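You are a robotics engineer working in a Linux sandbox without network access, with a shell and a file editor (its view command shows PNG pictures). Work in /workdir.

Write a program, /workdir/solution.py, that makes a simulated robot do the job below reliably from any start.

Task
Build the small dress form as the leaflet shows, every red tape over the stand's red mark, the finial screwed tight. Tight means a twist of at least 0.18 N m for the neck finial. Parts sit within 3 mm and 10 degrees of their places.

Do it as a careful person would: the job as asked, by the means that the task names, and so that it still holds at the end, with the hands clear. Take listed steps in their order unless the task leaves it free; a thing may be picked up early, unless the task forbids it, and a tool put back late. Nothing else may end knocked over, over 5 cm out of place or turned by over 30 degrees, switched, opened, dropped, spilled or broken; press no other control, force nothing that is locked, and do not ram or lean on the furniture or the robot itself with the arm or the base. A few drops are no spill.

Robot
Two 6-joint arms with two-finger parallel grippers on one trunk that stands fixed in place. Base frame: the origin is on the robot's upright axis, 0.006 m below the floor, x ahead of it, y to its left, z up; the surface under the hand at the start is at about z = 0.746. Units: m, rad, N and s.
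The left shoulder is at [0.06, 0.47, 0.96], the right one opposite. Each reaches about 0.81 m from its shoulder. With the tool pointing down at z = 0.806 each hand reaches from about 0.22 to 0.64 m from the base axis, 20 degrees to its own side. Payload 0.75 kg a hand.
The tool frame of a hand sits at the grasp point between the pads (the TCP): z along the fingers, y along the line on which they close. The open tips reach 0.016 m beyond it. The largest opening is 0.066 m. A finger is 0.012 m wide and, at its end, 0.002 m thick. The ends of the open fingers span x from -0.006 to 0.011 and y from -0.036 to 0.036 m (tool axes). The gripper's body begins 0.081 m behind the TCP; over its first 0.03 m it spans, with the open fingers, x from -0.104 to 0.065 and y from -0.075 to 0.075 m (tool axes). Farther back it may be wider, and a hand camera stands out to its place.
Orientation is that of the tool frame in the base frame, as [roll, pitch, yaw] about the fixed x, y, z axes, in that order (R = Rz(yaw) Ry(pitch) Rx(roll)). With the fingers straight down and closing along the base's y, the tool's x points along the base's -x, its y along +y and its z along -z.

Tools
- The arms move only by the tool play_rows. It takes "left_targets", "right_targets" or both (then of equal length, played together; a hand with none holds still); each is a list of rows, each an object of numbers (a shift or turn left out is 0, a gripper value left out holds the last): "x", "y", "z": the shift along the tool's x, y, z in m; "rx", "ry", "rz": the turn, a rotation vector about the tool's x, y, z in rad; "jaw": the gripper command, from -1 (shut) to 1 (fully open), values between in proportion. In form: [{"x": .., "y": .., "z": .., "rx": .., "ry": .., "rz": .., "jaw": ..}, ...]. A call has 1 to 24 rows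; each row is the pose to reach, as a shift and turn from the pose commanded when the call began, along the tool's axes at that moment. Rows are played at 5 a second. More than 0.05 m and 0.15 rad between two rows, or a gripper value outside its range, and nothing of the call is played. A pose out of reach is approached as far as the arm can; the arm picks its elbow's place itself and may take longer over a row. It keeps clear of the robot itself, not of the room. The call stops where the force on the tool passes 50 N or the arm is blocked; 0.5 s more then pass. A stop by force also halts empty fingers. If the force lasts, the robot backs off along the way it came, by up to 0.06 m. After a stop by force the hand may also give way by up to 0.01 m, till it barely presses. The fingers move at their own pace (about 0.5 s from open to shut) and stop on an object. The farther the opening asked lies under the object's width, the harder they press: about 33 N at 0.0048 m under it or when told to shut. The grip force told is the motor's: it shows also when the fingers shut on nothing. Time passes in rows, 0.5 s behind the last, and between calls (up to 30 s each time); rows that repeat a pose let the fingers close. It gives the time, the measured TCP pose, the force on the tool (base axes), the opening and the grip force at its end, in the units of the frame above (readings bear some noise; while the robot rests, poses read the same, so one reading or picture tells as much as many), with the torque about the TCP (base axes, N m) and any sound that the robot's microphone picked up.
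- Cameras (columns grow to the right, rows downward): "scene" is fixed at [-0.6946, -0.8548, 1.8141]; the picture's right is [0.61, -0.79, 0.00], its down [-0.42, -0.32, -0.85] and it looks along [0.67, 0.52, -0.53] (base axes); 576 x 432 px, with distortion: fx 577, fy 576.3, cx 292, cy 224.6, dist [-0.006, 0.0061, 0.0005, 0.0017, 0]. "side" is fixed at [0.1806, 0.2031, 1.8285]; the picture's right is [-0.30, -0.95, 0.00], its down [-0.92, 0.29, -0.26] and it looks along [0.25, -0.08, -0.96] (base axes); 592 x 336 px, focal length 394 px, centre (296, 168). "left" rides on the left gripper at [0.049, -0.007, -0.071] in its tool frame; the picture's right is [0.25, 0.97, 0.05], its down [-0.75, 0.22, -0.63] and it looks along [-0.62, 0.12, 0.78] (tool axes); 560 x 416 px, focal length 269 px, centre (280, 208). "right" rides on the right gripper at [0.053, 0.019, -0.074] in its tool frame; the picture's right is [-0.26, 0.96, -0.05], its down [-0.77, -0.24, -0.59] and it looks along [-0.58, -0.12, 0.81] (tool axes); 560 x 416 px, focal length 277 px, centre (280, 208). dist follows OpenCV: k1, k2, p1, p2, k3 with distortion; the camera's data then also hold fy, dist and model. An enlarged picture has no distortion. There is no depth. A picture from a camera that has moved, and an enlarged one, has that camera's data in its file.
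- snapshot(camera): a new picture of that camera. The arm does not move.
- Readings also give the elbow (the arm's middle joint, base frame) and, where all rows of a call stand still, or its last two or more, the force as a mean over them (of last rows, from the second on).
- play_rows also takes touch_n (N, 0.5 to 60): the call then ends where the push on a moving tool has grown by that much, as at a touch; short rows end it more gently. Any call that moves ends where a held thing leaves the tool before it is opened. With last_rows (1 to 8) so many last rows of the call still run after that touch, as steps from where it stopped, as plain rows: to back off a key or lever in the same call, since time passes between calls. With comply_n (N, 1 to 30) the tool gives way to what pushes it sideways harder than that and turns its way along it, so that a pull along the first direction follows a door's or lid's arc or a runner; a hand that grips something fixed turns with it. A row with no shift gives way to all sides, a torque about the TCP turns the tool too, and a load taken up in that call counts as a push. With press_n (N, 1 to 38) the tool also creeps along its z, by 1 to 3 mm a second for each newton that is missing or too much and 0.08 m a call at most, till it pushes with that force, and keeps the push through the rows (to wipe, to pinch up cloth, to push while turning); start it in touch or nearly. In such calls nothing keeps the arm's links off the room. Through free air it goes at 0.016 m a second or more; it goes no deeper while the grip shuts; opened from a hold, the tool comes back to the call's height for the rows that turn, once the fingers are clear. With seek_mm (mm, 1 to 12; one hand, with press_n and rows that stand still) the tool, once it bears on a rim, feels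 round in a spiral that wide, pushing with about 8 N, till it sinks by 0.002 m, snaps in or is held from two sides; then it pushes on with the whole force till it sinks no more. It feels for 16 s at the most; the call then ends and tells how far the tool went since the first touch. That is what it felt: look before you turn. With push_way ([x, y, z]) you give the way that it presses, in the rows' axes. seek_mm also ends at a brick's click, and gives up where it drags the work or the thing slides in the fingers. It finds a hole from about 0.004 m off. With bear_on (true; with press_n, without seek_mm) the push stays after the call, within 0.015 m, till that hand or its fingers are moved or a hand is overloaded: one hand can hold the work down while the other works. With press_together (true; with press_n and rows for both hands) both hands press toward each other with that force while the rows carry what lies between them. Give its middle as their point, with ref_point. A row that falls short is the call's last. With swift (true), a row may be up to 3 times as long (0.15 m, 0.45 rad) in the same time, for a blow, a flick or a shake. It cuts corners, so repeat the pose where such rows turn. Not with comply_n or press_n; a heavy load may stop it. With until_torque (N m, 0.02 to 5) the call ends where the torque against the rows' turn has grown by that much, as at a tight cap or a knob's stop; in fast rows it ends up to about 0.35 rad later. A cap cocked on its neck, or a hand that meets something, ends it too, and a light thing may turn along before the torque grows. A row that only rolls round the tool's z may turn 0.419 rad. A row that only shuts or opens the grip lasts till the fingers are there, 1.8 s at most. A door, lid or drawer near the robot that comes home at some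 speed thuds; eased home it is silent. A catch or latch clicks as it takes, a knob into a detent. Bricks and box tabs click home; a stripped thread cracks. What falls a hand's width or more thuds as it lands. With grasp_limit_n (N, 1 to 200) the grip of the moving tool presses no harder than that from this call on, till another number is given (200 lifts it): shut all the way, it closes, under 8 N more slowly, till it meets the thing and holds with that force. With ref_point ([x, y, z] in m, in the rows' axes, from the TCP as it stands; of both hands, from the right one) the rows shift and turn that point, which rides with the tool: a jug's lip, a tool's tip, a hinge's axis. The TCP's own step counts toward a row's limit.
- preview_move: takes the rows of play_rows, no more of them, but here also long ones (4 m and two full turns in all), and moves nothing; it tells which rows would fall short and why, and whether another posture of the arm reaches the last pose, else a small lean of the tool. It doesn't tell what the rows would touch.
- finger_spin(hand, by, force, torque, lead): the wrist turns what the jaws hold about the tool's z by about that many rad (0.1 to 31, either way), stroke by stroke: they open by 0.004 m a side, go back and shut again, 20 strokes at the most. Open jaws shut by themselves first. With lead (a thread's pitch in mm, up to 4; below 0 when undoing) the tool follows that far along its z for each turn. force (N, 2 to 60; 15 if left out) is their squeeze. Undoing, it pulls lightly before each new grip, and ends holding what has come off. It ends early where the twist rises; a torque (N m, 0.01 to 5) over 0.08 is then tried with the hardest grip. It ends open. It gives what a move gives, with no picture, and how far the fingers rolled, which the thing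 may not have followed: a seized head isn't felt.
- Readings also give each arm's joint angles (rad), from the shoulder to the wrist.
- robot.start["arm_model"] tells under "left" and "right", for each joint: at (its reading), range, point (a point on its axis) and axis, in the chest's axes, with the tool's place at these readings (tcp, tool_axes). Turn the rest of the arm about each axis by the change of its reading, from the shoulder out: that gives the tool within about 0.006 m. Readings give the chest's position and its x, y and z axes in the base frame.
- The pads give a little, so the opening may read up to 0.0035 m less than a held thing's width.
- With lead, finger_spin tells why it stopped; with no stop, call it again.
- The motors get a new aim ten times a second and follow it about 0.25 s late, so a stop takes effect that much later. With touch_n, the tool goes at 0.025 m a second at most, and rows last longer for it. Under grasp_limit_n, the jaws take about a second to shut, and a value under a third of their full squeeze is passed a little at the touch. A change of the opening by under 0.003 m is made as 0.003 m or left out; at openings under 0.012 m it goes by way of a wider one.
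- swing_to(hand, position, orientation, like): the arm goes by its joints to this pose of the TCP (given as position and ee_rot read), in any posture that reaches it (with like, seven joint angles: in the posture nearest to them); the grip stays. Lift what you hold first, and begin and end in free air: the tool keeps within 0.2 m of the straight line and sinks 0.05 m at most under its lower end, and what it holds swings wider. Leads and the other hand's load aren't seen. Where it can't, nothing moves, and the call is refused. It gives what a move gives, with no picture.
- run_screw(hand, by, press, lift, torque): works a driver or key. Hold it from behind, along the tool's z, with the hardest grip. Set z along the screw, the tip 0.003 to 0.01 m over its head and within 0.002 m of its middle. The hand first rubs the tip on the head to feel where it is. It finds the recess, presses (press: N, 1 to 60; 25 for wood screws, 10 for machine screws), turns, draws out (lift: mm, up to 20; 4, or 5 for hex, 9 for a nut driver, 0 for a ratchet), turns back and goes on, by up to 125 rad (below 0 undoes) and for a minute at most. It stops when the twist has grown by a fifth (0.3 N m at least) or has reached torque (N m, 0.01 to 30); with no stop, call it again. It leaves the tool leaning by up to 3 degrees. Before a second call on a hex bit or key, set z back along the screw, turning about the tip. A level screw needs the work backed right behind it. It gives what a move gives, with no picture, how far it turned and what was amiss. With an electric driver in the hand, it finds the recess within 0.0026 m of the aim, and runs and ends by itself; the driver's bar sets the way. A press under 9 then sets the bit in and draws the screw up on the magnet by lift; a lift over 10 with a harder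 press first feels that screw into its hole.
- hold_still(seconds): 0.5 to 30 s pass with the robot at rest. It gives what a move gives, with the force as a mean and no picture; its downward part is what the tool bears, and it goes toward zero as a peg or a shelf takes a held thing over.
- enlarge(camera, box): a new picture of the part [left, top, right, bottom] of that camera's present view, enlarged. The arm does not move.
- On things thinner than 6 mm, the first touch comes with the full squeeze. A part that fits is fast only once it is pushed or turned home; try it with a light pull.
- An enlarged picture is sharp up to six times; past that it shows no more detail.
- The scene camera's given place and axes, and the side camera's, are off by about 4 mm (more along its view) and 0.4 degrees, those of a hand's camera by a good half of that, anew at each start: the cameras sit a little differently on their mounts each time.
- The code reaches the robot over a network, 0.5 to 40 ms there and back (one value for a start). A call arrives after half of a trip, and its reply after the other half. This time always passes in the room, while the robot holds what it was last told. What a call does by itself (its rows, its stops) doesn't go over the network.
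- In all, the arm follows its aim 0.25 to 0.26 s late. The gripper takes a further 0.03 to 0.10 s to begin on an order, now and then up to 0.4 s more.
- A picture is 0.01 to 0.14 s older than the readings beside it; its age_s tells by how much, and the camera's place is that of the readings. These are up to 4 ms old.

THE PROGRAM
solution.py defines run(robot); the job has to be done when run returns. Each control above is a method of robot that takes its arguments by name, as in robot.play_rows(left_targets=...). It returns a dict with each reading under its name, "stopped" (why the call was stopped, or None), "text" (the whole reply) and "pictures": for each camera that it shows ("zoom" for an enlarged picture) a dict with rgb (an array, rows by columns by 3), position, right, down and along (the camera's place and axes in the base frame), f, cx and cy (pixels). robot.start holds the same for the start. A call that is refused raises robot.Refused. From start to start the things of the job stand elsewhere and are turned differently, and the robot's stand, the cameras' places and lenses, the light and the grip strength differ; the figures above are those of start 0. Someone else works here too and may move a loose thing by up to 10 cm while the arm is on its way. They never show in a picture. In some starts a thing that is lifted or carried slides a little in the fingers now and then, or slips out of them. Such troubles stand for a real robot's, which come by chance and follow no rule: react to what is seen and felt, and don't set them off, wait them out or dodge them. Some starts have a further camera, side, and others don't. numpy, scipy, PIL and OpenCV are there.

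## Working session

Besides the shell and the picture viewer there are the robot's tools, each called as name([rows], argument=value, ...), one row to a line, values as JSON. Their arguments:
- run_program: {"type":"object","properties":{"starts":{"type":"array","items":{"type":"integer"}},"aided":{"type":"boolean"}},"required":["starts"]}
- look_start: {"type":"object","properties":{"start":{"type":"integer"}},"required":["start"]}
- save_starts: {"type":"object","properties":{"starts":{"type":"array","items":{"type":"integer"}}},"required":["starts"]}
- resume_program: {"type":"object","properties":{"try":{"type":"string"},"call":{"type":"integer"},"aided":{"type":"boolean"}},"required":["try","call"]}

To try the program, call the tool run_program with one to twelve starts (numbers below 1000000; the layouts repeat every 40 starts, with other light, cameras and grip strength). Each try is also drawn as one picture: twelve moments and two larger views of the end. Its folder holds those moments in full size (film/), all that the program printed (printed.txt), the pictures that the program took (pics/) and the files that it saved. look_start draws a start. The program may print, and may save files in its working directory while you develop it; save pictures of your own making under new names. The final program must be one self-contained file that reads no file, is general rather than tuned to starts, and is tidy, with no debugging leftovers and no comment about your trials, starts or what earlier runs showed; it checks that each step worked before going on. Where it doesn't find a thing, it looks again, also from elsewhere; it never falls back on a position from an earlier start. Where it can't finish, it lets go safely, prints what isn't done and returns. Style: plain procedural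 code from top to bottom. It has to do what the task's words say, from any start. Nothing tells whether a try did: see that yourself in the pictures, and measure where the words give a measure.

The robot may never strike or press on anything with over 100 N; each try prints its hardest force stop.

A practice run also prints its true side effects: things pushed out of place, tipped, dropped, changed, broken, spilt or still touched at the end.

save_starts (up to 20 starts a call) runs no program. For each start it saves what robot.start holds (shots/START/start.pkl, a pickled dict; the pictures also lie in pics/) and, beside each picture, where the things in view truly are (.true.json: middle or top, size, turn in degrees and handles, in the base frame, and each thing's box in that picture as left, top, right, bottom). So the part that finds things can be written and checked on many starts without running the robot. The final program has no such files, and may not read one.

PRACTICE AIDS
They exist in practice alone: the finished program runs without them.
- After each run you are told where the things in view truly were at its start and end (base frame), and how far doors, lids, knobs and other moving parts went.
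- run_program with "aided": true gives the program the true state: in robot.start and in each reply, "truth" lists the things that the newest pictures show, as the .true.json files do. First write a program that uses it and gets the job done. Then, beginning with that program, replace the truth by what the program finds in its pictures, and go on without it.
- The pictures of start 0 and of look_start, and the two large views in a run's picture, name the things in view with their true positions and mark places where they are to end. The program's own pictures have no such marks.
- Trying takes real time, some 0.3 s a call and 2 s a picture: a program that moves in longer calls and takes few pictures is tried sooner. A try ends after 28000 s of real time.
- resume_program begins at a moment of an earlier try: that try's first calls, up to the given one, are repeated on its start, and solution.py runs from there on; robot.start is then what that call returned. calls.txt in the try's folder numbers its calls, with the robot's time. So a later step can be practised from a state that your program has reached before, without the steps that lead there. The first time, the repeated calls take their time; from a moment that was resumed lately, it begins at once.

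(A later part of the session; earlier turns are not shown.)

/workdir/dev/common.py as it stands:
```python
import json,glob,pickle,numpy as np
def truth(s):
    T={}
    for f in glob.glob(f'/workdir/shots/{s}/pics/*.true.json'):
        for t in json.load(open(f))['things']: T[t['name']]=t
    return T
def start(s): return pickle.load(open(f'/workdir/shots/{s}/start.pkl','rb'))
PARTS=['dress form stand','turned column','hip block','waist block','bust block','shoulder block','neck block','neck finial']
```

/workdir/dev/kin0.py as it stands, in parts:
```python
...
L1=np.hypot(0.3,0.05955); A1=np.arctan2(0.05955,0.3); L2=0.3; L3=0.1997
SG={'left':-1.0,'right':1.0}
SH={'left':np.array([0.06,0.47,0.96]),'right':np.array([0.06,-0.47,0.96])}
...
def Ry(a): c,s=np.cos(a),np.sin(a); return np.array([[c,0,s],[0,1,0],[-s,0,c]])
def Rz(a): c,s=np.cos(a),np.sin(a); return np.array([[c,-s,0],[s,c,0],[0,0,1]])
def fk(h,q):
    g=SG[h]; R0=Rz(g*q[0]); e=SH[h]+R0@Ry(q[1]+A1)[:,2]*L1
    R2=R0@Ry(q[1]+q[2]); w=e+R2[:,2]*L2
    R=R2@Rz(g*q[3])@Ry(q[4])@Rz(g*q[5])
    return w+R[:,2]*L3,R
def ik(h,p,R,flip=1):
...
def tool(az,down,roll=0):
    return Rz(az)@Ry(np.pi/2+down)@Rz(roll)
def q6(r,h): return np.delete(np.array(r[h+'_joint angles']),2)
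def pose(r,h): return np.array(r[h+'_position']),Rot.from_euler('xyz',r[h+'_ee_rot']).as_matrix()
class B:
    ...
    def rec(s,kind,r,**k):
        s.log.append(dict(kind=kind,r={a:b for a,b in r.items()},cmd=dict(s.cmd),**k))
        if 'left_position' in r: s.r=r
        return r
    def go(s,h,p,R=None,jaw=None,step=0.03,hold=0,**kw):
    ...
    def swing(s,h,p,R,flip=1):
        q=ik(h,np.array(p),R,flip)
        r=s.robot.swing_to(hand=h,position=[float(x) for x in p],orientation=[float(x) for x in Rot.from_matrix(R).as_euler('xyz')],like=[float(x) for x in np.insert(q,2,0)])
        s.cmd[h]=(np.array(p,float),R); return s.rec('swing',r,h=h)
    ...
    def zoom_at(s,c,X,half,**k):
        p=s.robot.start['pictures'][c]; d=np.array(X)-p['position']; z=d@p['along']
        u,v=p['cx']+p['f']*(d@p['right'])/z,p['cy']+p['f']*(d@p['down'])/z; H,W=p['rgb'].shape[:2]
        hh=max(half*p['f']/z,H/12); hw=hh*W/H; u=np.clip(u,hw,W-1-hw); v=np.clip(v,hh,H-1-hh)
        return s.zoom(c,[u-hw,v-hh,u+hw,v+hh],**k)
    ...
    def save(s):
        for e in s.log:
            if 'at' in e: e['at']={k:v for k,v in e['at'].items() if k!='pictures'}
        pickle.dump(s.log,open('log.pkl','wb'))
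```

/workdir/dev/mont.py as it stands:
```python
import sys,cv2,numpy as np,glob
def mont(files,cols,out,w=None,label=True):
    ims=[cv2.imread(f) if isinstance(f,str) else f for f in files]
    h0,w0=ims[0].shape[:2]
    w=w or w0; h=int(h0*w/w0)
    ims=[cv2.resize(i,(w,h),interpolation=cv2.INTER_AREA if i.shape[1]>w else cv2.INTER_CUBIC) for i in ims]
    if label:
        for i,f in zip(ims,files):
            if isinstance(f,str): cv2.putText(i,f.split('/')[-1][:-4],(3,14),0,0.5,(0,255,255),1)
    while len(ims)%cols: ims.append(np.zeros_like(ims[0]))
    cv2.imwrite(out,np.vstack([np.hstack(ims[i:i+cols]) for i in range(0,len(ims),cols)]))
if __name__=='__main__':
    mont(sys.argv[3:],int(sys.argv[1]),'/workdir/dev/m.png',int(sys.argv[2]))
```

run_program(starts=[1,24,8], aided=true)

```text
start 1: the program ran to its end; ended at 163 s after 218 calls; force stops 0; side effects: none; picture: runs/006_start1/film.png
truly, at the start (base frame, m): dress form stand middle [0.375, -0.079, 0.881], turned -177.0 degrees; turned column middle [0.503, -0.048, 0.77], turned 178.0 degrees; hip block middle [0.622, -0.211, 0.77], turned 139.0 degrees; waist block middle [0.505, -0.362, 0.768], turned -138.0 degrees; bust block middle [0.332, 0.188, 0.766], turned -102.0 degrees; shoulder block middle [0.478, 0.149, 0.764], turned 169.0 degrees; neck block middle [0.365, -0.254, 0.756], turned 109.0 degrees; neck finial middle [0.598, -0.043, 0.761], turned -179.0 degrees; dress form leaflet middle [0.682, 0.24, 0.873], turned -83.0 degrees
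truly, at the end (base frame, m): dress form stand middle [0.375, -0.079, 0.881], turned -177.0 degrees; turned column middle [0.503, -0.048, 0.77], turned 178.0 degrees; hip block middle [0.622, -0.211, 0.77], turned 139.0 degrees; waist block middle [0.505, -0.362, 0.768], turned -138.0 degrees; bust block middle [0.332, 0.188, 0.766], turned -102.0 degrees; shoulder block middle [0.478, 0.149, 0.764], turned 169.0 degrees; neck block middle [0.365, -0.254, 0.756], turned 109.0 degrees; neck finial middle [0.598, -0.043, 0.761], turned -179.0 degrees; dress form leaflet middle [0.682, 0.24, 0.873], turned -83.0 degrees; floss box middle [0.376, -0.612, 0.754], turned -14.0 degrees
it found no way there; nothing moved

start 24: the program ran to its end; ended at 170 s after 224 calls; force stops 0; side effects: none; picture: runs/006_start24/film.png
truly, at the start (base frame, m): dress form stand middle [0.324, -0.042, 0.861], turned 123.0 degrees; turned column middle [0.407, -0.124, 0.759], turned -77.0 degrees; hip block middle [0.489, 0.0, 0.759], turned -78.0 degrees; waist block middle [0.478, 0.147, 0.757], turned 44.0 degrees; bust block middle [0.464, 0.292, 0.755], turned -7.0 degrees; shoulder block middle [0.369, -0.222, 0.753], turned 100.0 degrees; neck block middle [0.48, -0.251, 0.746], turned 176.0 degrees; neck finial middle [0.269, 0.16, 0.75], turned -23.0 degrees; dress form leaflet middle [0.664, 0.202, 0.87], turned -93.0 degrees; grey thread cone middle [0.651, -0.169, 0.799], turned 103.0 degrees
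truly, at the end (base frame, m): dress form stand middle [0.324, -0.042, 0.861], turned 123.0 degrees; turned column middle [0.407, -0.124, 0.759], turned -77.0 degrees; hip block middle [0.489, 0.0, 0.759], turned -78.0 degrees; waist block middle [0.478, 0.147, 0.757], turned 44.0 degrees; bust block middle [0.464, 0.292, 0.755], turned -7.0 degrees; shoulder block middle [0.369, -0.222, 0.753], turned 100.0 degrees; neck block middle [0.48, -0.251, 0.746], turned 176.0 degrees; neck finial middle [0.269, 0.16, 0.75], turned -23.0 degrees; dress form leaflet middle [0.664, 0.202, 0.87], turned -93.0 degrees; needle box middle [0.359, -0.523, 0.744], turned -13.0 degrees; floss box middle [0.232, -0.479, 0.745], turned -66.0 degrees; pink mailer left inner wall middle [0.31, -0.654, 0.738], turned to 0.0 degrees (shut 90.0, open 0.0); pink mailer left wall top middle [0.307, -0.691, 0.738], turned to 0.0 degrees (shut 90.0, open 0.0); pink mailer left outer wall middle [0.305, -0.729, 0.738], turned to -0.0 degrees (shut 90.0, open 0.0)
truly, parts that move: pink mailer left inner wall turns from 90 (shut) to 0 (open) degrees: 0 at the start, 0 to 0 on the way, 0 at the end; pink mailer left outer wall turns from 90 (shut) to 0 (open) degrees: -0 at the start, -0 to -0 on the way, -0 at the end; pink mailer left wall top turns from 90 (shut) to 0 (open) degrees: 0 at the start, 0 to 0 on the way, 0 at the end

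start 8: the program ran to its end; ended at 172 s after 224 calls; force stops 0; side effects: none; picture: runs/006_start8/film.png
truly, at the start (base frame, m): dress form stand middle [0.37, -0.012, 0.868], turned -89.0 degrees; turned column middle [0.272, -0.266, 0.766], turned 148.0 degrees; hip block middle [0.513, 0.044, 0.766], turned 159.0 degrees; waist block middle [0.454, -0.221, 0.764], turned 152.0 degrees; bust block middle [0.464, 0.337, 0.762], turned -46.0 degrees; shoulder block middle [0.616, -0.106, 0.76], turned 158.0 degrees; neck block middle [0.308, 0.115, 0.753], turned 117.0 degrees; neck finial middle [0.323, -0.15, 0.757], turned 93.0 degrees; dress form leaflet middle [0.749, 0.241, 0.882], turned -98.0 degrees
truly, at the end (base frame, m): dress form stand middle [0.37, -0.012, 0.868], turned -89.0 degrees; turned column middle [0.272, -0.266, 0.766], turned 148.0 degrees; hip block middle [0.513, 0.044, 0.766], turned 159.0 degrees; waist block middle [0.454, -0.221, 0.764], turned 152.0 degrees; bust block middle [0.464, 0.337, 0.762], turned -46.0 degrees; shoulder block middle [0.616, -0.106, 0.76], turned 158.0 degrees; neck block middle [0.308, 0.115, 0.753], turned 117.0 degrees; neck finial middle [0.323, -0.15, 0.757], turned 93.0 degrees; dress form leaflet middle [0.749, 0.241, 0.882], turned -98.0 degrees; needle box middle [0.374, -0.599, 0.751], turned -54.0 degrees; floss box middle [0.244, -0.522, 0.752], turned -31.0 degrees; pink mailer left inner wall middle [0.317, -0.663, 0.745], turned to 0.0 degrees (shut 90.0, open 0.0); pink mailer left wall top middle [0.312, -0.7, 0.745], turned to 0.0 degrees (shut 90.0, open 0.0); pink mailer left outer wall middle [0.307, -0.737, 0.745], turned to -0.0 degrees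 (shut 90.0, open 0.0); pink mailer left front ear middle [0.214, -0.736, 0.745], turned to -0.0 degrees (shut 90.0, open 0.0); pink mailer left back ear middle [0.397, -0.761, 0.745], turned to 0.0 degrees (shut 90.0, open 0.0)
truly, parts that move: pink mailer left inner wall turns from 90 (shut) to 0 (open) degrees: 0 at the start, 0 to 0 on the way, 0 at the end; pink mailer left wall top turns from 90 (shut) to 0 (open) degrees: 0 at the start, 0 to 0 on the way, 0 at the end; pink mailer left outer wall turns from 90 (shut) to 0 (open) degrees: -0 at the start, -0 to -0 on the way, -0 at the end; pink mailer left front ear turns from 90 (shut) to 0 (open) degrees: -0 at the start, -0 to -0 on the way, -0 at the end; pink mailer left back ear turns from 90 (shut) to 0 (open) degrees: 0 at the start, 0 to 0 on the way, 0 at the end; pink mailer left lid wing turns from 90 (shut) to 0 (open) degrees: 0 at the start, 0 to 0 on the way, 0 at the end
```

```bash
cd /workdir; d=runs/006_start8; python3 dev/mont.py 6 260 $(ls $d/pics/*zoom.png) $(ls $d/pics/*left.png | awk 'NR%5==0')
```

```text
(no output)
```

View /workdir/dev/m.png

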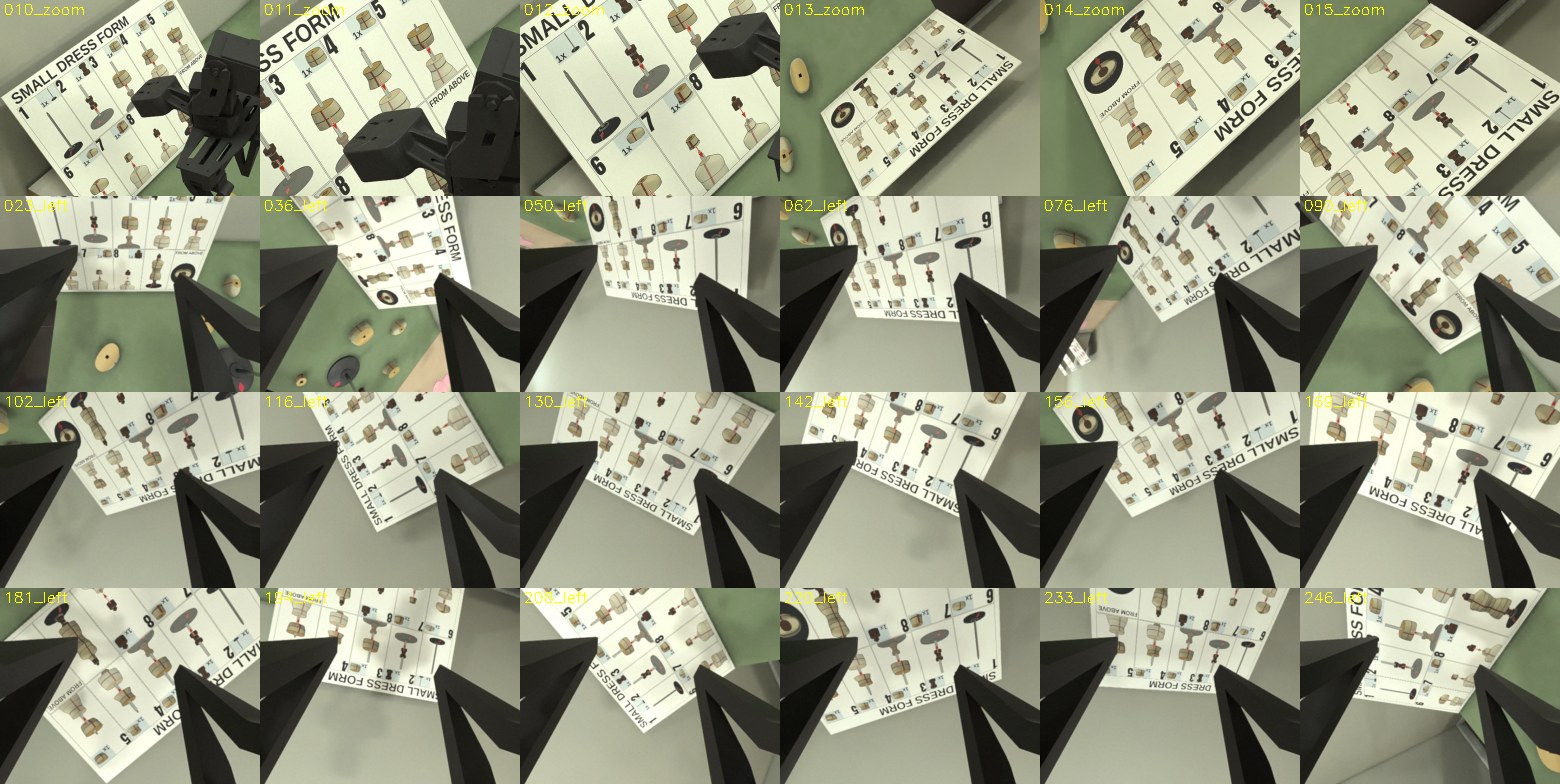

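```bash
cd /workdir/dev; cat > leafpose.py <<'E'
import pickle,cv2,numpy as np,sys
from common import *
from kin0 import *
log=pickle.load(open('../runs/006_start8/log.pkl','rb'))
z=[e for e in log if e.get('what')=='leaflet'][3]['r']['pictures']['zoom']
g=cv2.cvtColor(z['rgb'],cv2.COLOR_RGB2GRAY)
m=(z['rgb'][:,:,2]>150).astype(np.uint8); m=cv2.morphologyEx(m,cv2.MORPH_CLOSE,np.ones((5,5)))
c=max(cv2.findContours(m,cv2.RETR_EXTERNAL,cv2.CHAIN_APPROX_NONE)[0],key=cv2.contourArea)[:,0].astype(float)
ap=np.array([[385,28],[535,137],[185,420],[92,250]])*np.array(g.shape[::-1])/[576,435]
lines=[]
for i in range(4):
    a,b=ap[i],ap[(i+1)%4]; d=(b-a)/np.linalg.norm(b-a); n=np.array([-d[1],d[0]]); t=(c-a)@d/np.linalg.norm(b-a)
    P=c[(abs((c-a)@n)<10)&(t>0.1)&(t<0.9)]; vx,vy,x,y=cv2.fitLine(P.astype(np.float32),cv2.DIST_HUBER,0,.01,.01)[:,0]
    lines.append(np.cross([x,y,1],[x+vx,y+vy,1]))
cs=np.array([np.cross(lines[i-1],lines[i]) for i in range(4)]); cs=cs[:,:2]/cs[:,2:]
print(cs)
W,H=800,560
ref=cv2.warpPerspective(g,cv2.getPerspectiveTransform(cs.astype(np.float32),np.float32([[0,H],[0,0],[W,0],[W,H]])),(W,H),flags=cv2.INTER_CUBIC)
cv2.imwrite('ref.png',ref)
sift=cv2.SIFT_create(contrastThreshold=0.02); kr,dr=sift.detectAndCompute(ref,None)
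gf=cv2.goodFeaturesToTrack(cv2.GaussianBlur(ref,(0,0),1.5),400,0.02,12)
def nrm(a):
    a=cv2.GaussianBlur(a.astype(np.float32),(0,0),1.5); a=a-cv2.GaussianBlur(a,(0,0),6); return np.clip(128+40*a/np.sqrt(cv2.GaussianBlur(a*a,(0,0),10)+10),0,255).astype(np.uint8)
nref=nrm(ref)
def match(p):
    g=cv2.cvtColor(p['rgb'],cv2.COLOR_RGB2GRAY); k,d=sift.detectAndCompute(g,None)
    mm=[a for a,b in cv2.BFMatcher().knnMatch(dr,d,2) if a.distance<0.8*b.distance]
    if len(mm)<12: return None
    Hm,inl=cv2.findHomography(np.float32([kr[a.queryIdx].pt for a in mm]),np.float32([k[a.trainIdx].pt for a in mm]),cv2.RANSAC,2)
    if Hm is None or inl.sum()<12: return None
    for it in range(2):
        w=nrm(cv2.warpPerspective(g,Hm,(W,H),flags=cv2.INTER_CUBIC|cv2.WARP_INVERSE_MAP))
        q,st,er=cv2.calcOpticalFlowPyrLK(nref,w,gf,None,winSize=(31,31),maxLevel=1)
        ok=(st[:,0]==1)&(er[:,0]<10)
        if ok.sum()<25: return None
        uv=cv2.perspectiveTransform(q[ok],Hm); Hm,inl=cv2.findHomography(gf[ok],uv,cv2.RANSAC,0.6)
    i=inl[:,0]>0
    return gf[ok][i,0].astype(float),uv[i,0].astype(float)
if __name__=='__main__':
  out={}
  for s in (1,24,8):
    log=pickle.load(open(f'../runs/006_start{s}/log.pkl','rb')); D=[]
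    for e in log:
        if e.get('what') in('cal','leaflet'):
            p=list(e['r']['pictures'].values())[0]; m=match(p)
            if m is not None: D.append(dict(what=e['what'],cam=e['cam'],m=m,p={k:v for k,v in p.items() if k!='rgb'},at=e['at'],cmd=e['cmd'],i=log.index(e) if 0 else 0))
    print(s,len(D),np.median([len(d['m'][0]) for d in D])); out[s]=D
  pickle.dump(out,open('leaf.pkl','wb'))
E
python3 leafpose.py
cat > leaf2.py <<'E'
import pickle,cv2,numpy as np
from common import *
from kin0 import *
from scipy.optimize import least_squares
out=pickle.load(open('leaf.pkl','rb'))
def pnp(d,x,w):
    a=d['m'][0]/800-[.5,.35]; den=1+x[2]*a[:,0]+x[3]*a[:,1]
    X=np.c_[(a[:,0]+x[1]*a[:,1])/den,a[:,1]*x[0]/den,0*den]*w; p=d['p']
    K=np.array([[p['f']*(1+x[6]),0,p['cx']+x[4]],[0,p['f']*(1+x[6]),p['cy']+x[5]],[0,0,1]]); D=np.array([x[7],0,0,0])
    ok,r,t=cv2.solvePnP(X,d['m'][1],K,D,flags=cv2.SOLVEPNP_IPPE); r,t=cv2.solvePnPRefineLM(X,d['m'][1],K,D,r,t)
    R=cv2.Rodrigues(r)[0]
    return (cv2.projectPoints(X,r,t,K,D)[0][:,0]-d['m'][1]).ravel(),R.T,-R.T@t[:,0]
for s,D in out.items():
    w=truth(s)['dress form leaflet']['size'][0]; C=[d for d in D if d['what']=='cal']
    f=least_squares(lambda x:np.concatenate([pnp(d,x-1,w)[0] for d in C]),np.r_[1,np.zeros(7)]+1,diff_step=1e-4)
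    print(s,np.round(f.x-1,4),f.fun.std())
    for d in D: _,d['R'],d['t']=pnp(d,f.x-1,w)
pickle.dump(out,open('leaf2.pkl','wb'))
E
python3 leaf2.py
```

```text
[[357.54931376  15.96605882]
 [550.93529232 106.23879254]
 [194.89798152 354.46487971]
 [ 91.89995342 193.10948097]]
1 85 223.0
24 87 251.0
8 94 221.5
1 [ 1.0241e+00  2.8000e-03 -6.0000e-03 -0.0000e+00 -4.6470e-01 -6.1780e-01
 -1.0000e-04  2.0000e-04] 0.0875776819029761
24 [ 1.0241e+00  2.8000e-03 -5.8000e-03 -0.0000e+00 -4.8960e-01 -6.1080e-01
 -3.0000e-04  2.0000e-04] 0.08633217501894452
8 [ 1.024e+00  2.800e-03 -6.000e-03  1.000e-04 -5.038e-01 -5.787e-01
 -1.000e-04  2.000e-04] 0.09985997113056667
```

```bash
cd /workdir/dev; cat > leaf3.py <<'E'
import pickle,cv2,numpy as np
from common import *
from kin0 import *
from scipy.optimize import least_squares
np.set_printoptions(linewidth=200,suppress=True,precision=2)
out=pickle.load(open('leaf2.pkl','rb'))
E=lambda v:Rot.from_rotvec(v).as_matrix()
Lg=lambda R:Rot.from_matrix(R).as_rotvec()
def chain(h,q):
    g=SG[h]; R0=Rz(g*q[0]); e=SH[h]+R0@Ry(q[1]+A1)[:,2]*L1
    R2=R0@Ry(q[1]+q[2]); w=e+R2[:,2]*L2; R3=R2@Rz(g*q[3]); R=R3@Ry(q[4])@Rz(g*q[5])
    ax=np.array([g*R0[:,2],R0[:,1],R0[:,1],g*R2[:,2],R3[:,1],g*R[:,2]]); pt=np.array([SH[h],SH[h],e,w,w,w])
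    coms=[(0.79,SH[h]+0.7*(e-SH[h]),1),(0.32,e+0.105*R2[:,2],2),(0.41,e+0.25*R2[:,2],3),(0.115,w+0.047*R[:,2],4),(0.6,w+0.09*R[:,2]-0.012*R[:,0],5)]
    tau=np.array([sum(ax[j]@np.cross(c-pt[j],[0,0,-9.81*m]) for m,c,k in coms if k>=j) for j in range(6)])
    return ax,pt,tau
def prep(s):
    C=[d for d in out[s] if d['what']=='cal']
    for d in C:
        p=d['p']; d['Rr']=Rot.from_matrix(np.c_[p['right'],p['down'],p['along']]).as_matrix(); d['q']=q6(d['at'],'left'); d['ax'],d['pt'],d['tau']=chain('left',d['q'])
        d['tcp'],d['Rt']=pose(d['at'],'left'); qc=ik('left',*d['cmd']['left']); d['qc']=qc if qc is not None else d['q']
    return C
def resid(C,x,mode):
    RL=E(x[:3]); res=[]
    for d in C:
        Rtrue=RL@d['R']; ttrue=RL@d['t']*(1+x[6])+x[3:6]
        R=d['Rr']@E(x[7:10]); t=d['p']['position']+d['Rr']@x[10:13]
        dq=x[13:19]*('o' in mode)+x[19:25]*d['tau']*('g' in mode)+x[25:31]*np.tanh(d['tau']/0.02)*('b' in mode)+(x[31:37]*np.sin(d['q'])+x[37:43]*np.cos(d['q']))*('s' in mode)+x[43:49]*d['q']*('l' in mode)
        for j in range(5,-1,-1):
            Q=E(d['ax'][j]*dq[j]); R=Q@R; t=d['pt'][j]+Q@(t-d['pt'][j])
        res.append(np.r_[(ttrue-t)*1000,np.degrees(Lg(Rtrue@R.T))*4])
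    return np.array(res)
if __name__=='__main__':
  for s in out:
    C=prep(s); d=C[0]; RL=d['Rr']@d['R'].T; x0=np.r_[Lg(RL),d['p']['position']-RL@d['t'],np.zeros(43)]
    for d in out[s]:
        if d['what']=='leaflet':
            p=d['p']; RL=np.c_[p['right'],p['down'],p['along']]@d['R'].T; print(d['cam'],np.degrees(Lg(RL)),1000*(p['position']-RL@d['t']))
    for mode in ('','o','og','ogb','ogbl','ogbs'):
        f=least_squares(lambda x:np.r_[resid(C,x,mode).ravel(),x[6]*500,x[7:10]*100,x[10:13]*200,x[13:]*5],x0,loss='soft_l1',max_nfev=15)
        r=resid(C,f.x,mode); print(s,mode,'rms',np.sqrt((r**2).mean(0))/[1,1,1,4,4,4],np.degrees(f.x[:3]),f.x[3:7]*1000)
        if mode in('og','ogb','ogbs'): print('   ',np.degrees(f.x[7:10]),f.x[10:13]*1000,np.degrees(f.x[13:43]).reshape(-1,6)[:len(mode)+('s' in mode)].round(2).tolist())
E
python3 leaf3.py
```

```text
side [-95.    84.21 -48.53] [670.45 244.08 879.83]
1  rms [1.63 1.13 1.94 0.56 1.1  0.63] [-93.98  84.19 -49.17] [665.56 233.38 879.24 -10.37]
1 o rms [0.16 0.15 0.13 0.01 0.02 0.01] [-94.27  84.92 -49.11] [660.73 230.19 878.61  -0.38]
1 og rms [0.16 0.15 0.13 0.02 0.02 0.02] [-94.28  84.94 -49.07] [660.69 230.23 878.13  -0.38]
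    [-0.23 -0.02 -0.01] [-0.18  1.83 -2.83] [[-0.01, -0.17, 0.01, 1.95, 0.01, -0.36], [0.0, -0.0, -0.0, 0.06, 0.04, 0.05]]
1 ogb rms [0.16 0.15 0.13 0.02 0.02 0.02] [-94.28  84.95 -49.07] [660.67 230.21 878.07  -0.39]
    [-0.23 -0.03 -0.01] [-0.18  1.83 -2.82] [[-0.01, -0.08, 0.01, 1.95, 0.01, -0.36], [-0.0, -0.0, -0.01, 0.07, 0.05, -0.46], [0.0, -0.08, 0.01, -0.0, -0.0, 0.02]]
1 ogbl rms [0.15 0.15 0.13 0.02 0.02 0.01] [-94.29  84.96 -49.07] [660.47 230.17 878.08  -0.4 ]
1 ogbs rms [0.15 0.15 0.13 0.01 0.02 0.01] [-94.31  84.94 -49.05] [660.6  230.47 877.99  -0.36]
    [-0.23 -0.03 -0.01] [-0.18  1.78 -2.77] [[-0.0, -0.07, 0.01, 1.95, 0.01, -0.36], [0.0, -0.03, 0.01, 0.06, 0.07, -0.36], [0.0, -0.07, 0.01, -0.01, -0.01, 0.02], [0.02, 0.16, -0.03, -0.03, 0.02, -0.0], [-0.04, 0.07, 0.01, 0.0, 0.0, 0.01]]
side [-88.66  93.52 -53.63] [642.18 208.06 875.14]
side [-88.64  93.5  -53.63] [642.17 208.04 875.2 ]
side [-88.65  93.51 -53.6 ] [642.26 208.06 875.1 ]
24  rms [0.37 0.58 0.87 0.29 0.28 0.25] [-88.84  93.4  -53.82] [642.78 204.38 873.62  -0.43]
24 o rms [0.14 0.12 0.14 0.01 0.02 0.01] [-88.68  92.99 -53.97] [644.53 205.83 878.27  -1.31]
24 og rms [0.14 0.12 0.14 0.01 0.02 0.01] [-88.69  93.01 -53.94] [644.57 205.88 877.9   -1.34]
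    [ 0.07 -0.14 -0.05] [-4.24  2.41 -3.17] [[-0.01, -0.11, -0.28, -0.62, 0.31, 0.79], [-0.0, -0.0, -0.01, 0.04, 0.02, -0.07]]
24 ogb rms [0.14 0.12 0.14 0.01 0.02 0.01] [-88.69  93.01 -53.94] [644.57 205.87 877.87  -1.32]
    [ 0.07 -0.14 -0.05] [-4.24  2.41 -3.18] [[-0.01, -0.05, -0.14, -0.62, 0.31, 0.79], [-0.0, -0.0, -0.01, 0.05, -0.0, -0.25], [-0.0, -0.05, -0.14, -0.0, 0.01, 0.01]]
24 ogbl rms [0.14 0.11 0.13 0.02 0.02 0.02] [-88.61  93.12 -54.01] [644.19 204.48 877.65  -0.67]
24 ogbs rms [0.14 0.11 0.13 0.01 0.01 0.01] [-88.69  93.01 -53.95] [644.75 205.71 877.69  -0.64]
    [ 0.06 -0.14 -0.05] [-4.26  2.26 -2.97] [[-0.0, -0.06, -0.23, -0.62, 0.33, 0.79], [-0.0, -0.02, 0.04, 0.02, 0.03, -0.3], [0.0, -0.06, -0.23, -0.01, 0.0, 0.01], [0.06, 0.2, -0.02, -0.04, 0.06, 0.01], [-0.03, 0.09, -0.09, -0.0, -0.05, 0.01]]
scene [-84.94  97.78 -56.39] [739.   244.94 889.28]
scene [-84.95  97.81 -56.39] [739.04 244.85 889.15]
side [-85.19  97.76 -56.54] [731.88 243.51 891.05]
side [-85.2   97.76 -56.53] [731.86 243.53 891.09]
8  rms [1.18 0.84 1.29 0.66 0.91 0.64] [-85.62  98.44 -56.01] [725.71 249.19 884.3    0.12]
8 o rms [0.15 0.14 0.14 0.02 0.02 0.02] [-85.43  97.34 -56.51] [731.13 251.53 890.33  -1.33]
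8 og rms [0.15 0.14 0.14 0.02 0.02 0.02] [-85.44  97.37 -56.49] [731.01 251.51 889.89  -1.27]
    [-0.13  0.11  0.09] [-1.4   3.55  0.78] [[-0.0, -0.31, 0.19, -1.75, -0.54, 1.44], [-0.0, 0.0, -0.01, 0.05, 0.02, 0.02]]
8 ogb rms [0.15 0.14 0.14 0.02 0.02 0.02] [-85.45  97.37 -56.48] [731.01 251.52 889.86  -1.27]
    [-0.13  0.11  0.09] [-1.4   3.55  0.78] [[-0.01, -0.16, 0.1, -1.75, -0.54, 1.44], [0.0, 0.0, -0.02, 0.04, 0.03, -0.3], [-0.0, -0.16, 0.1, 0.0, -0.0, 0.01]]
8 ogbl rms [0.14 0.14 0.14 0.02 0.02 0.02] [-85.42  97.42 -56.5 ] [731.06 250.92 889.57  -0.59]
8 ogbs rms [0.13 0.14 0.14 0.02 0.02 0.02] [-85.49  97.36 -56.43] [731.44 251.9  889.23  -0.5 ]
    [-0.13  0.11  0.09] [-1.4   3.4   1.01] [[0.0, -0.37, 0.14, -1.75, -0.63, 1.44], [0.0, 0.06, -0.02, 0.06, 0.08, -0.1], [0.0, -0.37, 0.14, -0.0, 0.0, 0.01], [0.04, -0.2, -0.1, -0.03, 0.12, 0.0], [-0.06, 0.14, -0.11, -0.0, 0.03, 0.01]]
```

```bash
cd /workdir/dev; cat > sag.py <<'E'
from leaf3 import *
for s in (1,24,8):
    log=pickle.load(open(f'../runs/006_start{s}/log.pkl','rb')); rows=[]; prev=None
    for e in log:
        if e['kind'] not in('go','swing','hold'): continue
        q=q6(e['r'],'left'); qc=ik('left',*e['cmd']['left'])
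        if qc is None: continue
        if prev is not None: rows.append((e['kind'],q,qc,q-prev[0],qc-prev[1],chain('left',q)[2],e['r']['left_ft_force'],e['r']['left_torque']))
        prev=(q,qc)
    if s==1:
        for r in rows[4:24]: print(r[0][:2],(1000*(r[2]-r[1])).round().astype(int),'dq',(1000*r[3]).round().astype(int),'dc',(1000*r[4]).round().astype(int),r[5][1:5],r[6])
    for j in range(6):
        G=[r for r in rows if r[0]=='go' and abs(r[3][j])>0.006]
        A=np.array([[r[5][j],np.sign(r[3][j]),1] for r in G]); y=np.array([r[2][j]-r[1][j] for r in G])*1000
        x=np.linalg.lstsq(A,y,rcond=1e-6)[0]; print(s,j,x,(A@x-y).std().round(2),len(G))
E
python3 sag.py
```

```text
go [  2 -30   1   0  -6   0] dq [  1  -6  34 -96  -7  28] dc [  4 -13  48 -92  -4  23] [3.57 3.85 0.15 0.37] [3.9, -2.5, 2.9]
sw [  5   0 -16 -16   8   5] dq [ 407  632 -380 -669  522  260] dc [ 410  662 -397 -685  535  265] [ 6.68  3.37  0.46 -0.1 ] [-3.0, 5.1, -1.1]
ho [  3  -4 -12  -8   5  -1] dq [ 2  4 -4 -8  3  6] dc [0 0 0 0 0 0] [ 6.7   3.37  0.46 -0.1 ] [-1.9, 5.3, -0.7]
go [ -1  -2 -24  -7  10  -8] dq [-13   0  -7 -28  40 -30] dc [-17   3 -18 -27  45 -37] [ 6.69  3.36  0.48 -0.11] [-3.0, 4.9, -1.7]
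go [  0 -32  -1   1  -4   4] dq [ 16   0  27  31 -19  19] dc [ 17 -30  49  39 -33  30] [ 6.66  3.33  0.46 -0.12] [3.8, -5.2, -0.1]
sw [ -5 -37   3   2  -9   4] dq [-136 -362   82  302 -120  271] dc [-141 -368   87  303 -125  272] [5.03 3.68 0.36 0.14] [3.5, -4.9, 1.9]
ho [ -3 -36   2  -2  -3   3] dq [-2 -1  1  4 -6  1] dc [0 0 0 0 0 0] [5.02 3.68 0.35 0.14] [3.4, -4.8, 1.7]
go [ -2  -4  -5  -5 -10   6] dq [ -5  17   0  19 -35   0] dc [ -4  49  -8  16 -41   2] [5.13 3.69 0.34 0.15] [-2.8, 3.1, -0.7]
go [  5 -36   4  -5  -2   1] dq [ 23 -21  21   0  -5   0] dc [ 30 -52  30   1   2  -5] [5.01 3.69 0.34 0.15] [3.4, -4.0, 1.5]
sw [ -1 -10 -16   1  -5   4] dq [-625   -5 -103  874  -57   25] dc [-631   21 -123  880  -59   29] [ 5.07  3.77 -0.07  0.34] [-4.4, 1.5, -3.0]
ho [ -1 -10 -16  -3  -5   4] dq [0 0 0 4 0 0] dc [0 0 0 0 0 0] [ 5.07  3.77 -0.07  0.34] [-4.2, 0.9, -2.9]
go [ -3 -32  -5  -4  -4   6] dq [-45 -19   6 -27 -46  -5] dc [-47 -41  17 -28 -45  -3] [ 4.98  3.8  -0.06  0.36] [6.0, -1.4, 2.4]
go [  2 -14 -21   2  -1  -1] dq [ 61   1 -32  -5  -5 -35] dc [ 67  19 -48   1  -3 -43] [ 5.    3.81 -0.06  0.38] [-2.6, 1.0, -3.1]
sw [ -3   3 -26   4  12   5] dq [ -55  220 -525   37  527   47] dc [ -61  237 -530   39  541   53] [ 5.92  3.48 -0.07  0.27] [-7.3, 0.7, -5.7]
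ho [ -3   1 -24   4  10   5] dq [ 0  2 -2  0  2  0] dc [0 0 0 0 0 0] [ 5.93  3.48 -0.07  0.27] [-7.5, 1.5, -6.3]
go [ -2 -28 -15   3   1   5] dq [ -5   0 -16  42  40  33] dc [ -4 -28  -7  41  30  33] [ 5.9   3.45 -0.1   0.26] [0.0, -0.4, -1.5]
go [  3   6 -16  -4   7  -4] dq [ 42  12   2 -77 -14 -63] dc [ 47  45   1 -84  -8 -72] [ 5.98  3.47 -0.05  0.26] [1.9, -0.1, 3.1]
sw [ -1 -36   5   2  -7   6] dq [ -33 -289  548   10 -344  456] dc [ -37 -331  569   16 -357  466] [ 4.6   3.74 -0.08  0.32] [6.5, -1.9, 2.6]
ho [ -1 -34   1   2  -5   6] dq [ 0 -2  4  0 -2  0] dc [0 0 0 0 0 0] [ 4.59  3.74 -0.08  0.32] [5.9, -1.6, 3.3]
go [ -5 -35   5  12  -5  -6] dq [-16 -21  40  27 -24   0] dc [-20 -22  44  37 -25 -13] [ 4.48  3.75 -0.09  0.33] [5.7, -1.0, 3.6]
1 0 [0.   2.02 0.69] 4.86 48
1 1 [-2.9  17.65 -2.09] 3.89 40
1 2 [-0.03  7.54 -7.66] 5.04 44
1 3 [-12.98   1.06   0.67] 6.17 53
1 4 [-1.77  2.89 -1.16] 3.57 50
1 5 [-7.8   1.81  1.96] 5.76 47
24 0 [0.   2.52 0.4 ] 2.99 48
24 1 [-3.   14.8  -1.55] 4.96 35
24 2 [  3.54   9.12 -20.42] 4.73 45
24 3 [-13.81   1.86   0.07] 4.15 57
24 4 [-4.93  2.37  0.61] 3.95 52
24 5 [-59.17   1.21   0.68] 4.38 55
8 0 [ 0.    1.76 -0.12] 3.47 50
8 1 [-5.42 19.33 11.89] 7.82 36
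8 2 [  3.7    5.35 -20.44] 6.65 52
8 3 [-14.76   0.7    1.82] 6.35 53
8 4 [-7.88  4.58  0.71] 3.78 53
8 5 [43.09 -0.74 -1.09] 6.51 51
```

```bash
cd /workdir; cat dev/kin0.py - > solution.py <<'E'
def run(robot):
    b=B(robot); rng=np.random.default_rng(1); h='left'
    def show(tag):
        qc=ik(h,*b.cmd[h]); q=ik(h,*pose(b.r,h))
        b.log[-1]['tag']=tag
        open('o.txt','a').write('%s %.1f %s %s %s\n'%(tag,b.r['time_s'],np.round(1000*(qc-q0),1),np.round(1000*(q-q0),1),np.round(1000*(pose(b.r,h)[0]-p0),1)))
    np.set_printoptions(suppress=True,linewidth=200)
    try:
        for g in SG:
            p=b.cmd[g][0].copy(); p[2]=1.13; b.go(g,p)
        p0=np.array([0.42,0.15,1.05]); R0=tool(-0.9,0.6); q0=ik(h,p0,R0)
        b.go(h,p0,R0); show('arrive')
        for i in range(3): b.go(h,p0); show('same')
        for t in (1,3,10): b.rec('hold',robot.hold_still(seconds=t)); show('hold')
        for i in list(range(1,13))+list(range(11,-5,-1)):
            b.go(h,*fk(h,q0+i*np.array([2,4,3,2,2,2])*0.001)); show('step')
        for i in (10,-10,10,-10,10,-10):
            b.go(h,*fk(h,q0+i*np.array([2,4,-3,2,2,2])*0.001),step=0.005,hold=2); show('big')
    finally: b.save()
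E
```

```text
(no output)
```

run_program(starts=[18], aided=true)

```text
start 18: the program ran to its end; ended at 58 s after 43 calls; force stops 0; side effects: none; picture: runs/007_start18/film.png
truly, at the start (base frame, m): dress form stand middle [0.332, -0.191, 0.857], turned -122.0 degrees; turned column middle [0.435, 0.019, 0.76], turned 150.0 degrees; hip block middle [0.489, 0.171, 0.76], turned -11.0 degrees; waist block middle [0.537, -0.158, 0.758], turned 37.0 degrees; bust block middle [0.474, -0.395, 0.756], turned -164.0 degrees; shoulder block middle [0.298, -0.466, 0.754], turned -149.0 degrees; neck block middle [0.296, -0.306, 0.747], turned 109.0 degrees; neck finial middle [0.507, -0.33, 0.752], turned -129.0 degrees
truly, at the end (base frame, m): dress form stand middle [0.332, -0.191, 0.857], turned -122.0 degrees; turned column middle [0.435, 0.019, 0.76], turned 150.0 degrees; hip block middle [0.489, 0.171, 0.76], turned -11.0 degrees; waist block middle [0.537, -0.158, 0.758], turned 37.0 degrees; bust block middle [0.474, -0.395, 0.756], turned -164.0 degrees; shoulder block middle [0.298, -0.466, 0.754], turned -149.0 degrees; neck block middle [0.296, -0.306, 0.747], turned 109.0 degrees; neck finial middle [0.507, -0.33, 0.752], turned -129.0 degrees
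```

```bash
cd /workdir; cat $(ls -d runs/*_start18 | tail -1)/o.txt | tr -s ' '
```

```text
arrive 5.4 [0. 0. 0. 0. 0. 0.] [ 1.7 101.1 148.4 803.5 -128.7 -828.4] [ -2.9 0.7 -71.2]
same 6.1 [0. 0. 0. 0. 0. 0.] [ 0.9 101.3 149.8 814.8 -127.7 -832.4] [ -2.9 0.9 -71.4]
same 6.8 [0. 0. 0. 0. 0. 0.] [ 0.9 101.3 149.8 814.8 -127.7 -832.4] [ -2.9 0.9 -71.4]
same 7.6 [0. 0. 0. 0. 0. 0.] [ 0.9 101.3 149.8 814.8 -127.7 -832.4] [ -2.9 0.9 -71.4]
hold 9.1 [0. 0. 0. 0. 0. 0.] [ 0.9 101.3 149.8 814.8 -127.7 -832.4] [ -2.9 0.9 -71.4]
hold 12.6 [0. 0. 0. 0. 0. 0.] [ 0.6 101.1 150. 814.9 -127.5 -832.6] [ -2.9 1. -71.4]
hold 23.1 [0. 0. 0. 0. 0. 0.] [ 0.6 101.1 150. 814.9 -127.5 -832.6] [ -2.9 1. -71.4]
step 23.8 [2. 4. 3. 2. 2. 2.] [ 1.7 100.2 152.4 808.4 -128.8 -823.1] [ -3.7 1.3 -72.2]
step 24.5 [4. 8. 6. 4. 4. 4.] [ 0.7 101.3 151.1 756.4 -116.3 -772.7] [ -5.9 0.8 -74. ]
step 25.2 [ 6. 12. 9. 6. 6. 6.] [ 2.3 100.3 152.8 786.4 -117.5 -797.9] [ -6.1 0.1 -73.1]
step 25.9 [ 8. 16. 12. 8. 8. 8.] [ 4.1 103.3 152.7 791.2 -116.4 -795.9] [ -6.7 -0.8 -74.3]
step 26.6 [10. 20. 15. 10. 10. 10.] [ 2.9 110.4 153. 765.7 -109. -771.7] [ -7.9 -0.8 -78.7]
step 27.4 [12. 24. 18. 12. 12. 12.] [ 9.9 118.1 153.6 747.4 -110.6 -744.6] [-10.3 -2.6 -83.3]
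step 28.1 [14. 28. 21. 14. 14. 14.] [ 10.2 122.8 152.8 773.3 -110.9 -765.9] [ -9.7 -3.4 -84.2]
step 28.8 [16. 32. 24. 16. 16. 16.] [ 10.1 131.4 152.7 750.2 -104.3 -743.1] [-11.1 -3.7 -89.1]
step 29.5 [18. 36. 27. 18. 18. 18.] [ 16.1 136.9 152.7 722. -104.5 -706.8] [-13.5 -5.1 -92.8]
step 30.2 [20. 40. 30. 20. 20. 20.] [ 15.8 142.5 153.3 766.1 -104.4 -745.7] [-12.8 -5.9 -94. ]
step 30.9 [22. 44. 33. 22. 22. 22.] [ 17. 147.8 153.7 750.9 -101.8 -733.6] [-14. -6.2 -97.2]
step 31.7 [24. 48. 36. 24. 24. 24.] [ 22.9 153.6 156.1 727.3 -101.6 -700.6] [ -17. -7.2 -101.8]
step 32.4 [22. 44. 33. 22. 22. 22.] [ 19.2 153.1 157. 732.1 -99.8 -707.7] [ -16.2 -6.1 -101.7]
step 33.1 [20. 40. 30. 20. 20. 20.] [ 17.2 153.6 156.2 748.3 -98.4 -730.8] [ -15.3 -6.1 -101. ]
step 33.9 [18. 36. 27. 18. 18. 18.] [ 13.2 153.3 156.5 752.8 -98.2 -743.3] [ -14. -4.8 -100.8]
step 34.6 [16. 32. 24. 16. 16. 16.] [ 13. 152.8 156.8 735. -102.9 -725.8] [ -13.6 -3.7 -101.4]
step 35.3 [14. 28. 21. 14. 14. 14.] [ 10.6 152.8 156. 729.1 -104.3 -725.6] [ -12.5 -2.7 -101.3]
step 36.2 [12. 24. 18. 12. 12. 12.] [ 8.5 150.5 157.3 766.4 -104.4 -762.6] [-11.4 -2.6 -99.3]
step 37.1 [10. 20. 15. 10. 10. 10.] [ 8.3 142.2 157.1 771.8 -114.3 -772.8] [ -9.6 -1.5 -95.2]
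step 37.8 [ 8. 16. 12. 8. 8. 8.] [ 6.8 138.5 156.8 775.4 -112.8 -780.3] [ -9.2 -1.3 -93.2]
step 38.5 [ 6. 12. 9. 6. 6. 6.] [ 5.4 132.7 156.9 732.2 -114.4 -744.8] [ -9.3 0.3 -92.1]
step 39.3 [4. 8. 6. 4. 4. 4.] [ 5.7 130.2 154.9 752.1 -119. -763.5] [ -7.8 0. -89.4]
step 40.2 [2. 4. 3. 2. 2. 2.] [ 0.2 124.2 154. 765.6 -116.7 -781.7] [ -6. 1.2 -85.7]
step 40.9 [-0. -0. 0. 0. -0. 0.] [ -0.3 117.2 154.8 774.1 -119.1 -791.6] [ -5.5 1.7 -82.4]
step 41.6 [-2. -4. -3. -2. -2. -2.] [ -7. 107.6 153.9 781.3 -118.1 -803.3] [ -3.3 3.7 -77.2]
step 42.3 [-4. -8. -6. -4. -4. -4.] [ -10.1 106.3 151.8 779.1 -117.9 -811.4] [ -1.9 4.5 -75.8]
step 43.0 [ -6. -12. -9. -6. -6. -6.] [ -11.5 98.5 152.1 796.5 -120.1 -826.4] [ -1. 5.1 -71.6]
step 44.0 [ -8. -16. -12. -8. -8. -8.] [ -14.1 88.6 151.9 816.2 -121.2 -854.2] [ 0.2 5.9 -66.1]
big 46.1 [ 20. 40. -30. 20. 20. 20.] [ 13.9 121.4 125.6 730.6 -103. -715.8] [ -6.7 -9.4 -74.2]
big 48.5 [-20. -40. 30. -20. -20. -20.] [ -25. 71.1 173.6 824.9 -134. -880.8] [ 0.4 15.1 -66.6]
big 50.8 [ 20. 40. -30. 20. 20. 20.] [ 16.4 120.7 124.5 713.7 -109. -698.5] [ -6.6 -9.4 -74.1]
big 53.1 [-20. -40. 30. -20. -20. -20.] [ -22.8 73. 174.1 844. -131.2 -900.2] [ -0.4 13.7 -67. ]
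big 55.4 [ 20. 40. -30. 20. 20. 20.] [ 13. 121.2 124. 723.8 -104.1 -706.3] [ -6. -9.1 -73.7]
big 57.7 [-20. -40. 30. -20. -20. -20.] [ -19.4 75.3 174.2 859.6 -138.4 -915.2] [ -0.1 13.2 -67.7]
```

```bash
cd /workdir/dev; python3 -c "
from kin0 import *
log=pickle.load(open('../runs/007_start18/log.pkl','rb'))
for e in log[:4]:
    r=e['r']; print({k:v for k,v in r.items() if k not in('text','truth','pictures') and not k.startswith('right') and not k.startswith('chest')}, e['cmd']['left'][0], ik('left',*e['cmd']['left']))
"; head -8 ../runs/007_start18/calls.txt
```

```text
{'stopped': None, 'time_s': 1.0, 'left_position': [0.2892, 0.002, 1.0631], 'left_ee_rot': [3.126, -0.004, 3.142], 'left_ft_force': [-2.1, 4.8, -1.1], 'left_torque': [-0.13, -0.02, -0.02], 'left_opening': 0.066, 'left_grasp_force': 0.1, 'left_joint angles': [1.117, 0.813, 0.0, 0.272, -0.002, 2.072, 1.115], 'left_elbow': [0.1739, 0.2369, 1.123], 'left hand out of reach, approached as far as the arm can': 'row 2 (row 2: joint 5 at its end (1 is at the shoulder); short by 0.024 m and 0.0 rad)', "left joints allow a turn about the tool's z of": [4.014, -1.92]} [ 0.2902 -0.0013  1.13  ] None
{'stopped': None, 'time_s': 2.3, 'left_position': [0.2897, 0.0001, 1.0571], 'left_ee_rot': [3.122, -0.007, 3.14], 'left_ft_force': [2.5, -4.1, 0.5], 'left_torque': [0.12, 0.03, 0.03], 'left_opening': 0.066, 'left_grasp_force': 0.2, 'left_joint angles': [1.117, 0.81, 0.0, 0.3, -0.002, 2.051, 1.114], 'left_elbow': [0.1729, 0.2382, 1.124]} [ 0.2902 -0.0013  1.13  ] None
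{'stopped': None, 'time_s': 5.4, 'left_position': [0.4171, 0.1507, 0.9788], 'left_ee_rot': [-3.138, 0.976, 2.243], 'left_ft_force': [2.9, -2.8, -0.7], 'left_torque': [0.07, -0.08, 0.1], 'left_opening': 0.066, 'left_grasp_force': 0.1, 'left_joint angles': [0.641, 0.03, 0.0, 2.133, 1.478, 0.218, -1.623], 'left_elbow': [0.1151, 0.4289, 1.258], "left joints allow a turn about the tool's z of": [1.396, -4.712]} [0.42 0.15 1.05] [ 0.63784261 -0.0714128   1.98461143  0.68052262  0.34686653 -0.8010706 ]
{'stopped': None, 'time_s': 6.1, 'left_position': [0.4171, 0.1509, 0.9786], 'left_ee_rot': [-3.126, 0.977, 2.257], 'left_ft_force': [2.4, -3.1, 0.4], 'left_mean force': [2.56, -2.58, -0.21], 'left_torque': [0.09, -0.06, 0.1], 'left_opening': 0.066, 'left_grasp_force': 0.1, 'left_joint angles': [0.639, 0.03, 0.0, 2.135, 1.496, 0.218, -1.635], 'left_elbow': [0.1151, 0.4289, 1.258], "left joints allow a turn about the tool's z of": [1.396, -4.712]} [0.42 0.15 1.05] [ 0.63784261 -0.0714128   1.98461143  0.68052262  0.34686653 -0.8010706 ]
1 1.0 s play_rows
2 2.3 s play_rows
3 5.4 s play_rows
4 6.1 s play_rows
5 6.8 s play_rows
6 7.6 s play_rows
7 9.1 s hold_still
8 12.6 s hold_still
```

```bash
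cd /workdir; cat dev/kin0.py - > solution.py <<'E'
def run(robot):
    b=B(robot); rng=np.random.default_rng(1); h='left'
    def show(tag):
        qc=ik(h,*b.cmd[h]); q=ik(h,*pose(b.r,h))
        b.log[-1]['tag']=tag
        open('o.txt','a').write('%s %s %s %s\n'%(tag,np.round(1000*(qc-q0),1)[:3],np.round(1000*(q-q0),1),np.round(1000*(pose(b.r,h)[0]-p0),1)))
    np.set_printoptions(suppress=True,linewidth=200)
    try:
        p0=np.array([0.42,0.15,1.05]); R0=tool(-0.2,0.6); q0=ik(h,p0,R0)
        b.swing(h,p0,R0); show('arrive')
        for i in range(2): b.go(h,p0); show('same')
        for i in range(8): b.go(h,p0+[0.00005*i,0,0]); show('tiny')
        for i in range(8): b.go(h,p0+[0.0003*(i%2),0,0]); show('alt')
        for i in list(range(1,13)):
            b.go(h,*fk(h,q0+i*np.array([1,0,0,0,0,0])*0.001)); show('j0')
        for i in list(range(1,13)):
            b.go(h,*fk(h,q0+np.array([12,0,-3*i,0,0,0])*0.001)); show('j2')
        for i in list(range(1,16)):
            b.go(h,*fk(h,q0+np.array([12,3*i,-36,0,0,0])*0.001)); show('j1')
        for k in range(25):
            p=np.array([rng.uniform(.3,.55),rng.uniform(.05,.4),rng.uniform(.9,1.05)]); R=tool(rng.uniform(-1.5,0),rng.uniform(.5,1.57))
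            q=ik(h,p,R)
            if q is None or q[4]<0.4 or q[4]>2.1 or q[2]<0.4 or abs(q[3])>1.5: continue
            b.go(h,p,R); b.log[-1]['tag']='far'
            for i in range(8):
                q=q+rng.normal(size=6)*np.array([4,12,9,3,3,3])*0.001*(1+i%2); b.go(h,*fk(h,q)); b.log[-1]['tag']='rnd'
    finally: b.save()
E
```

```text
(no output)
```

run_program(starts=[18], aided=true)

```text
start 18: the program ran to its end; ended at 178 s after 211 calls; force stops 0; side effects: none; picture: runs/008_start18/film.png
truly, at the start (base frame, m): dress form stand middle [0.332, -0.191, 0.857], turned -122.0 degrees; turned column middle [0.435, 0.019, 0.76], turned 150.0 degrees; hip block middle [0.489, 0.171, 0.76], turned -11.0 degrees; waist block middle [0.537, -0.158, 0.758], turned 37.0 degrees; bust block middle [0.474, -0.395, 0.756], turned -164.0 degrees; shoulder block middle [0.298, -0.466, 0.754], turned -149.0 degrees; neck block middle [0.296, -0.306, 0.747], turned 109.0 degrees; neck finial middle [0.507, -0.33, 0.752], turned -129.0 degrees
truly, at the end (base frame, m): dress form stand middle [0.332, -0.191, 0.857], turned -122.0 degrees; turned column middle [0.435, 0.019, 0.76], turned 150.0 degrees; hip block middle [0.489, 0.171, 0.76], turned -11.0 degrees; waist block middle [0.537, -0.158, 0.758], turned 37.0 degrees; bust block middle [0.474, -0.395, 0.756], turned -164.0 degrees; shoulder block middle [0.298, -0.466, 0.754], turned -149.0 degrees; neck block middle [0.296, -0.306, 0.747], turned 109.0 degrees; neck finial middle [0.507, -0.33, 0.752], turned -129.0 degrees
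```

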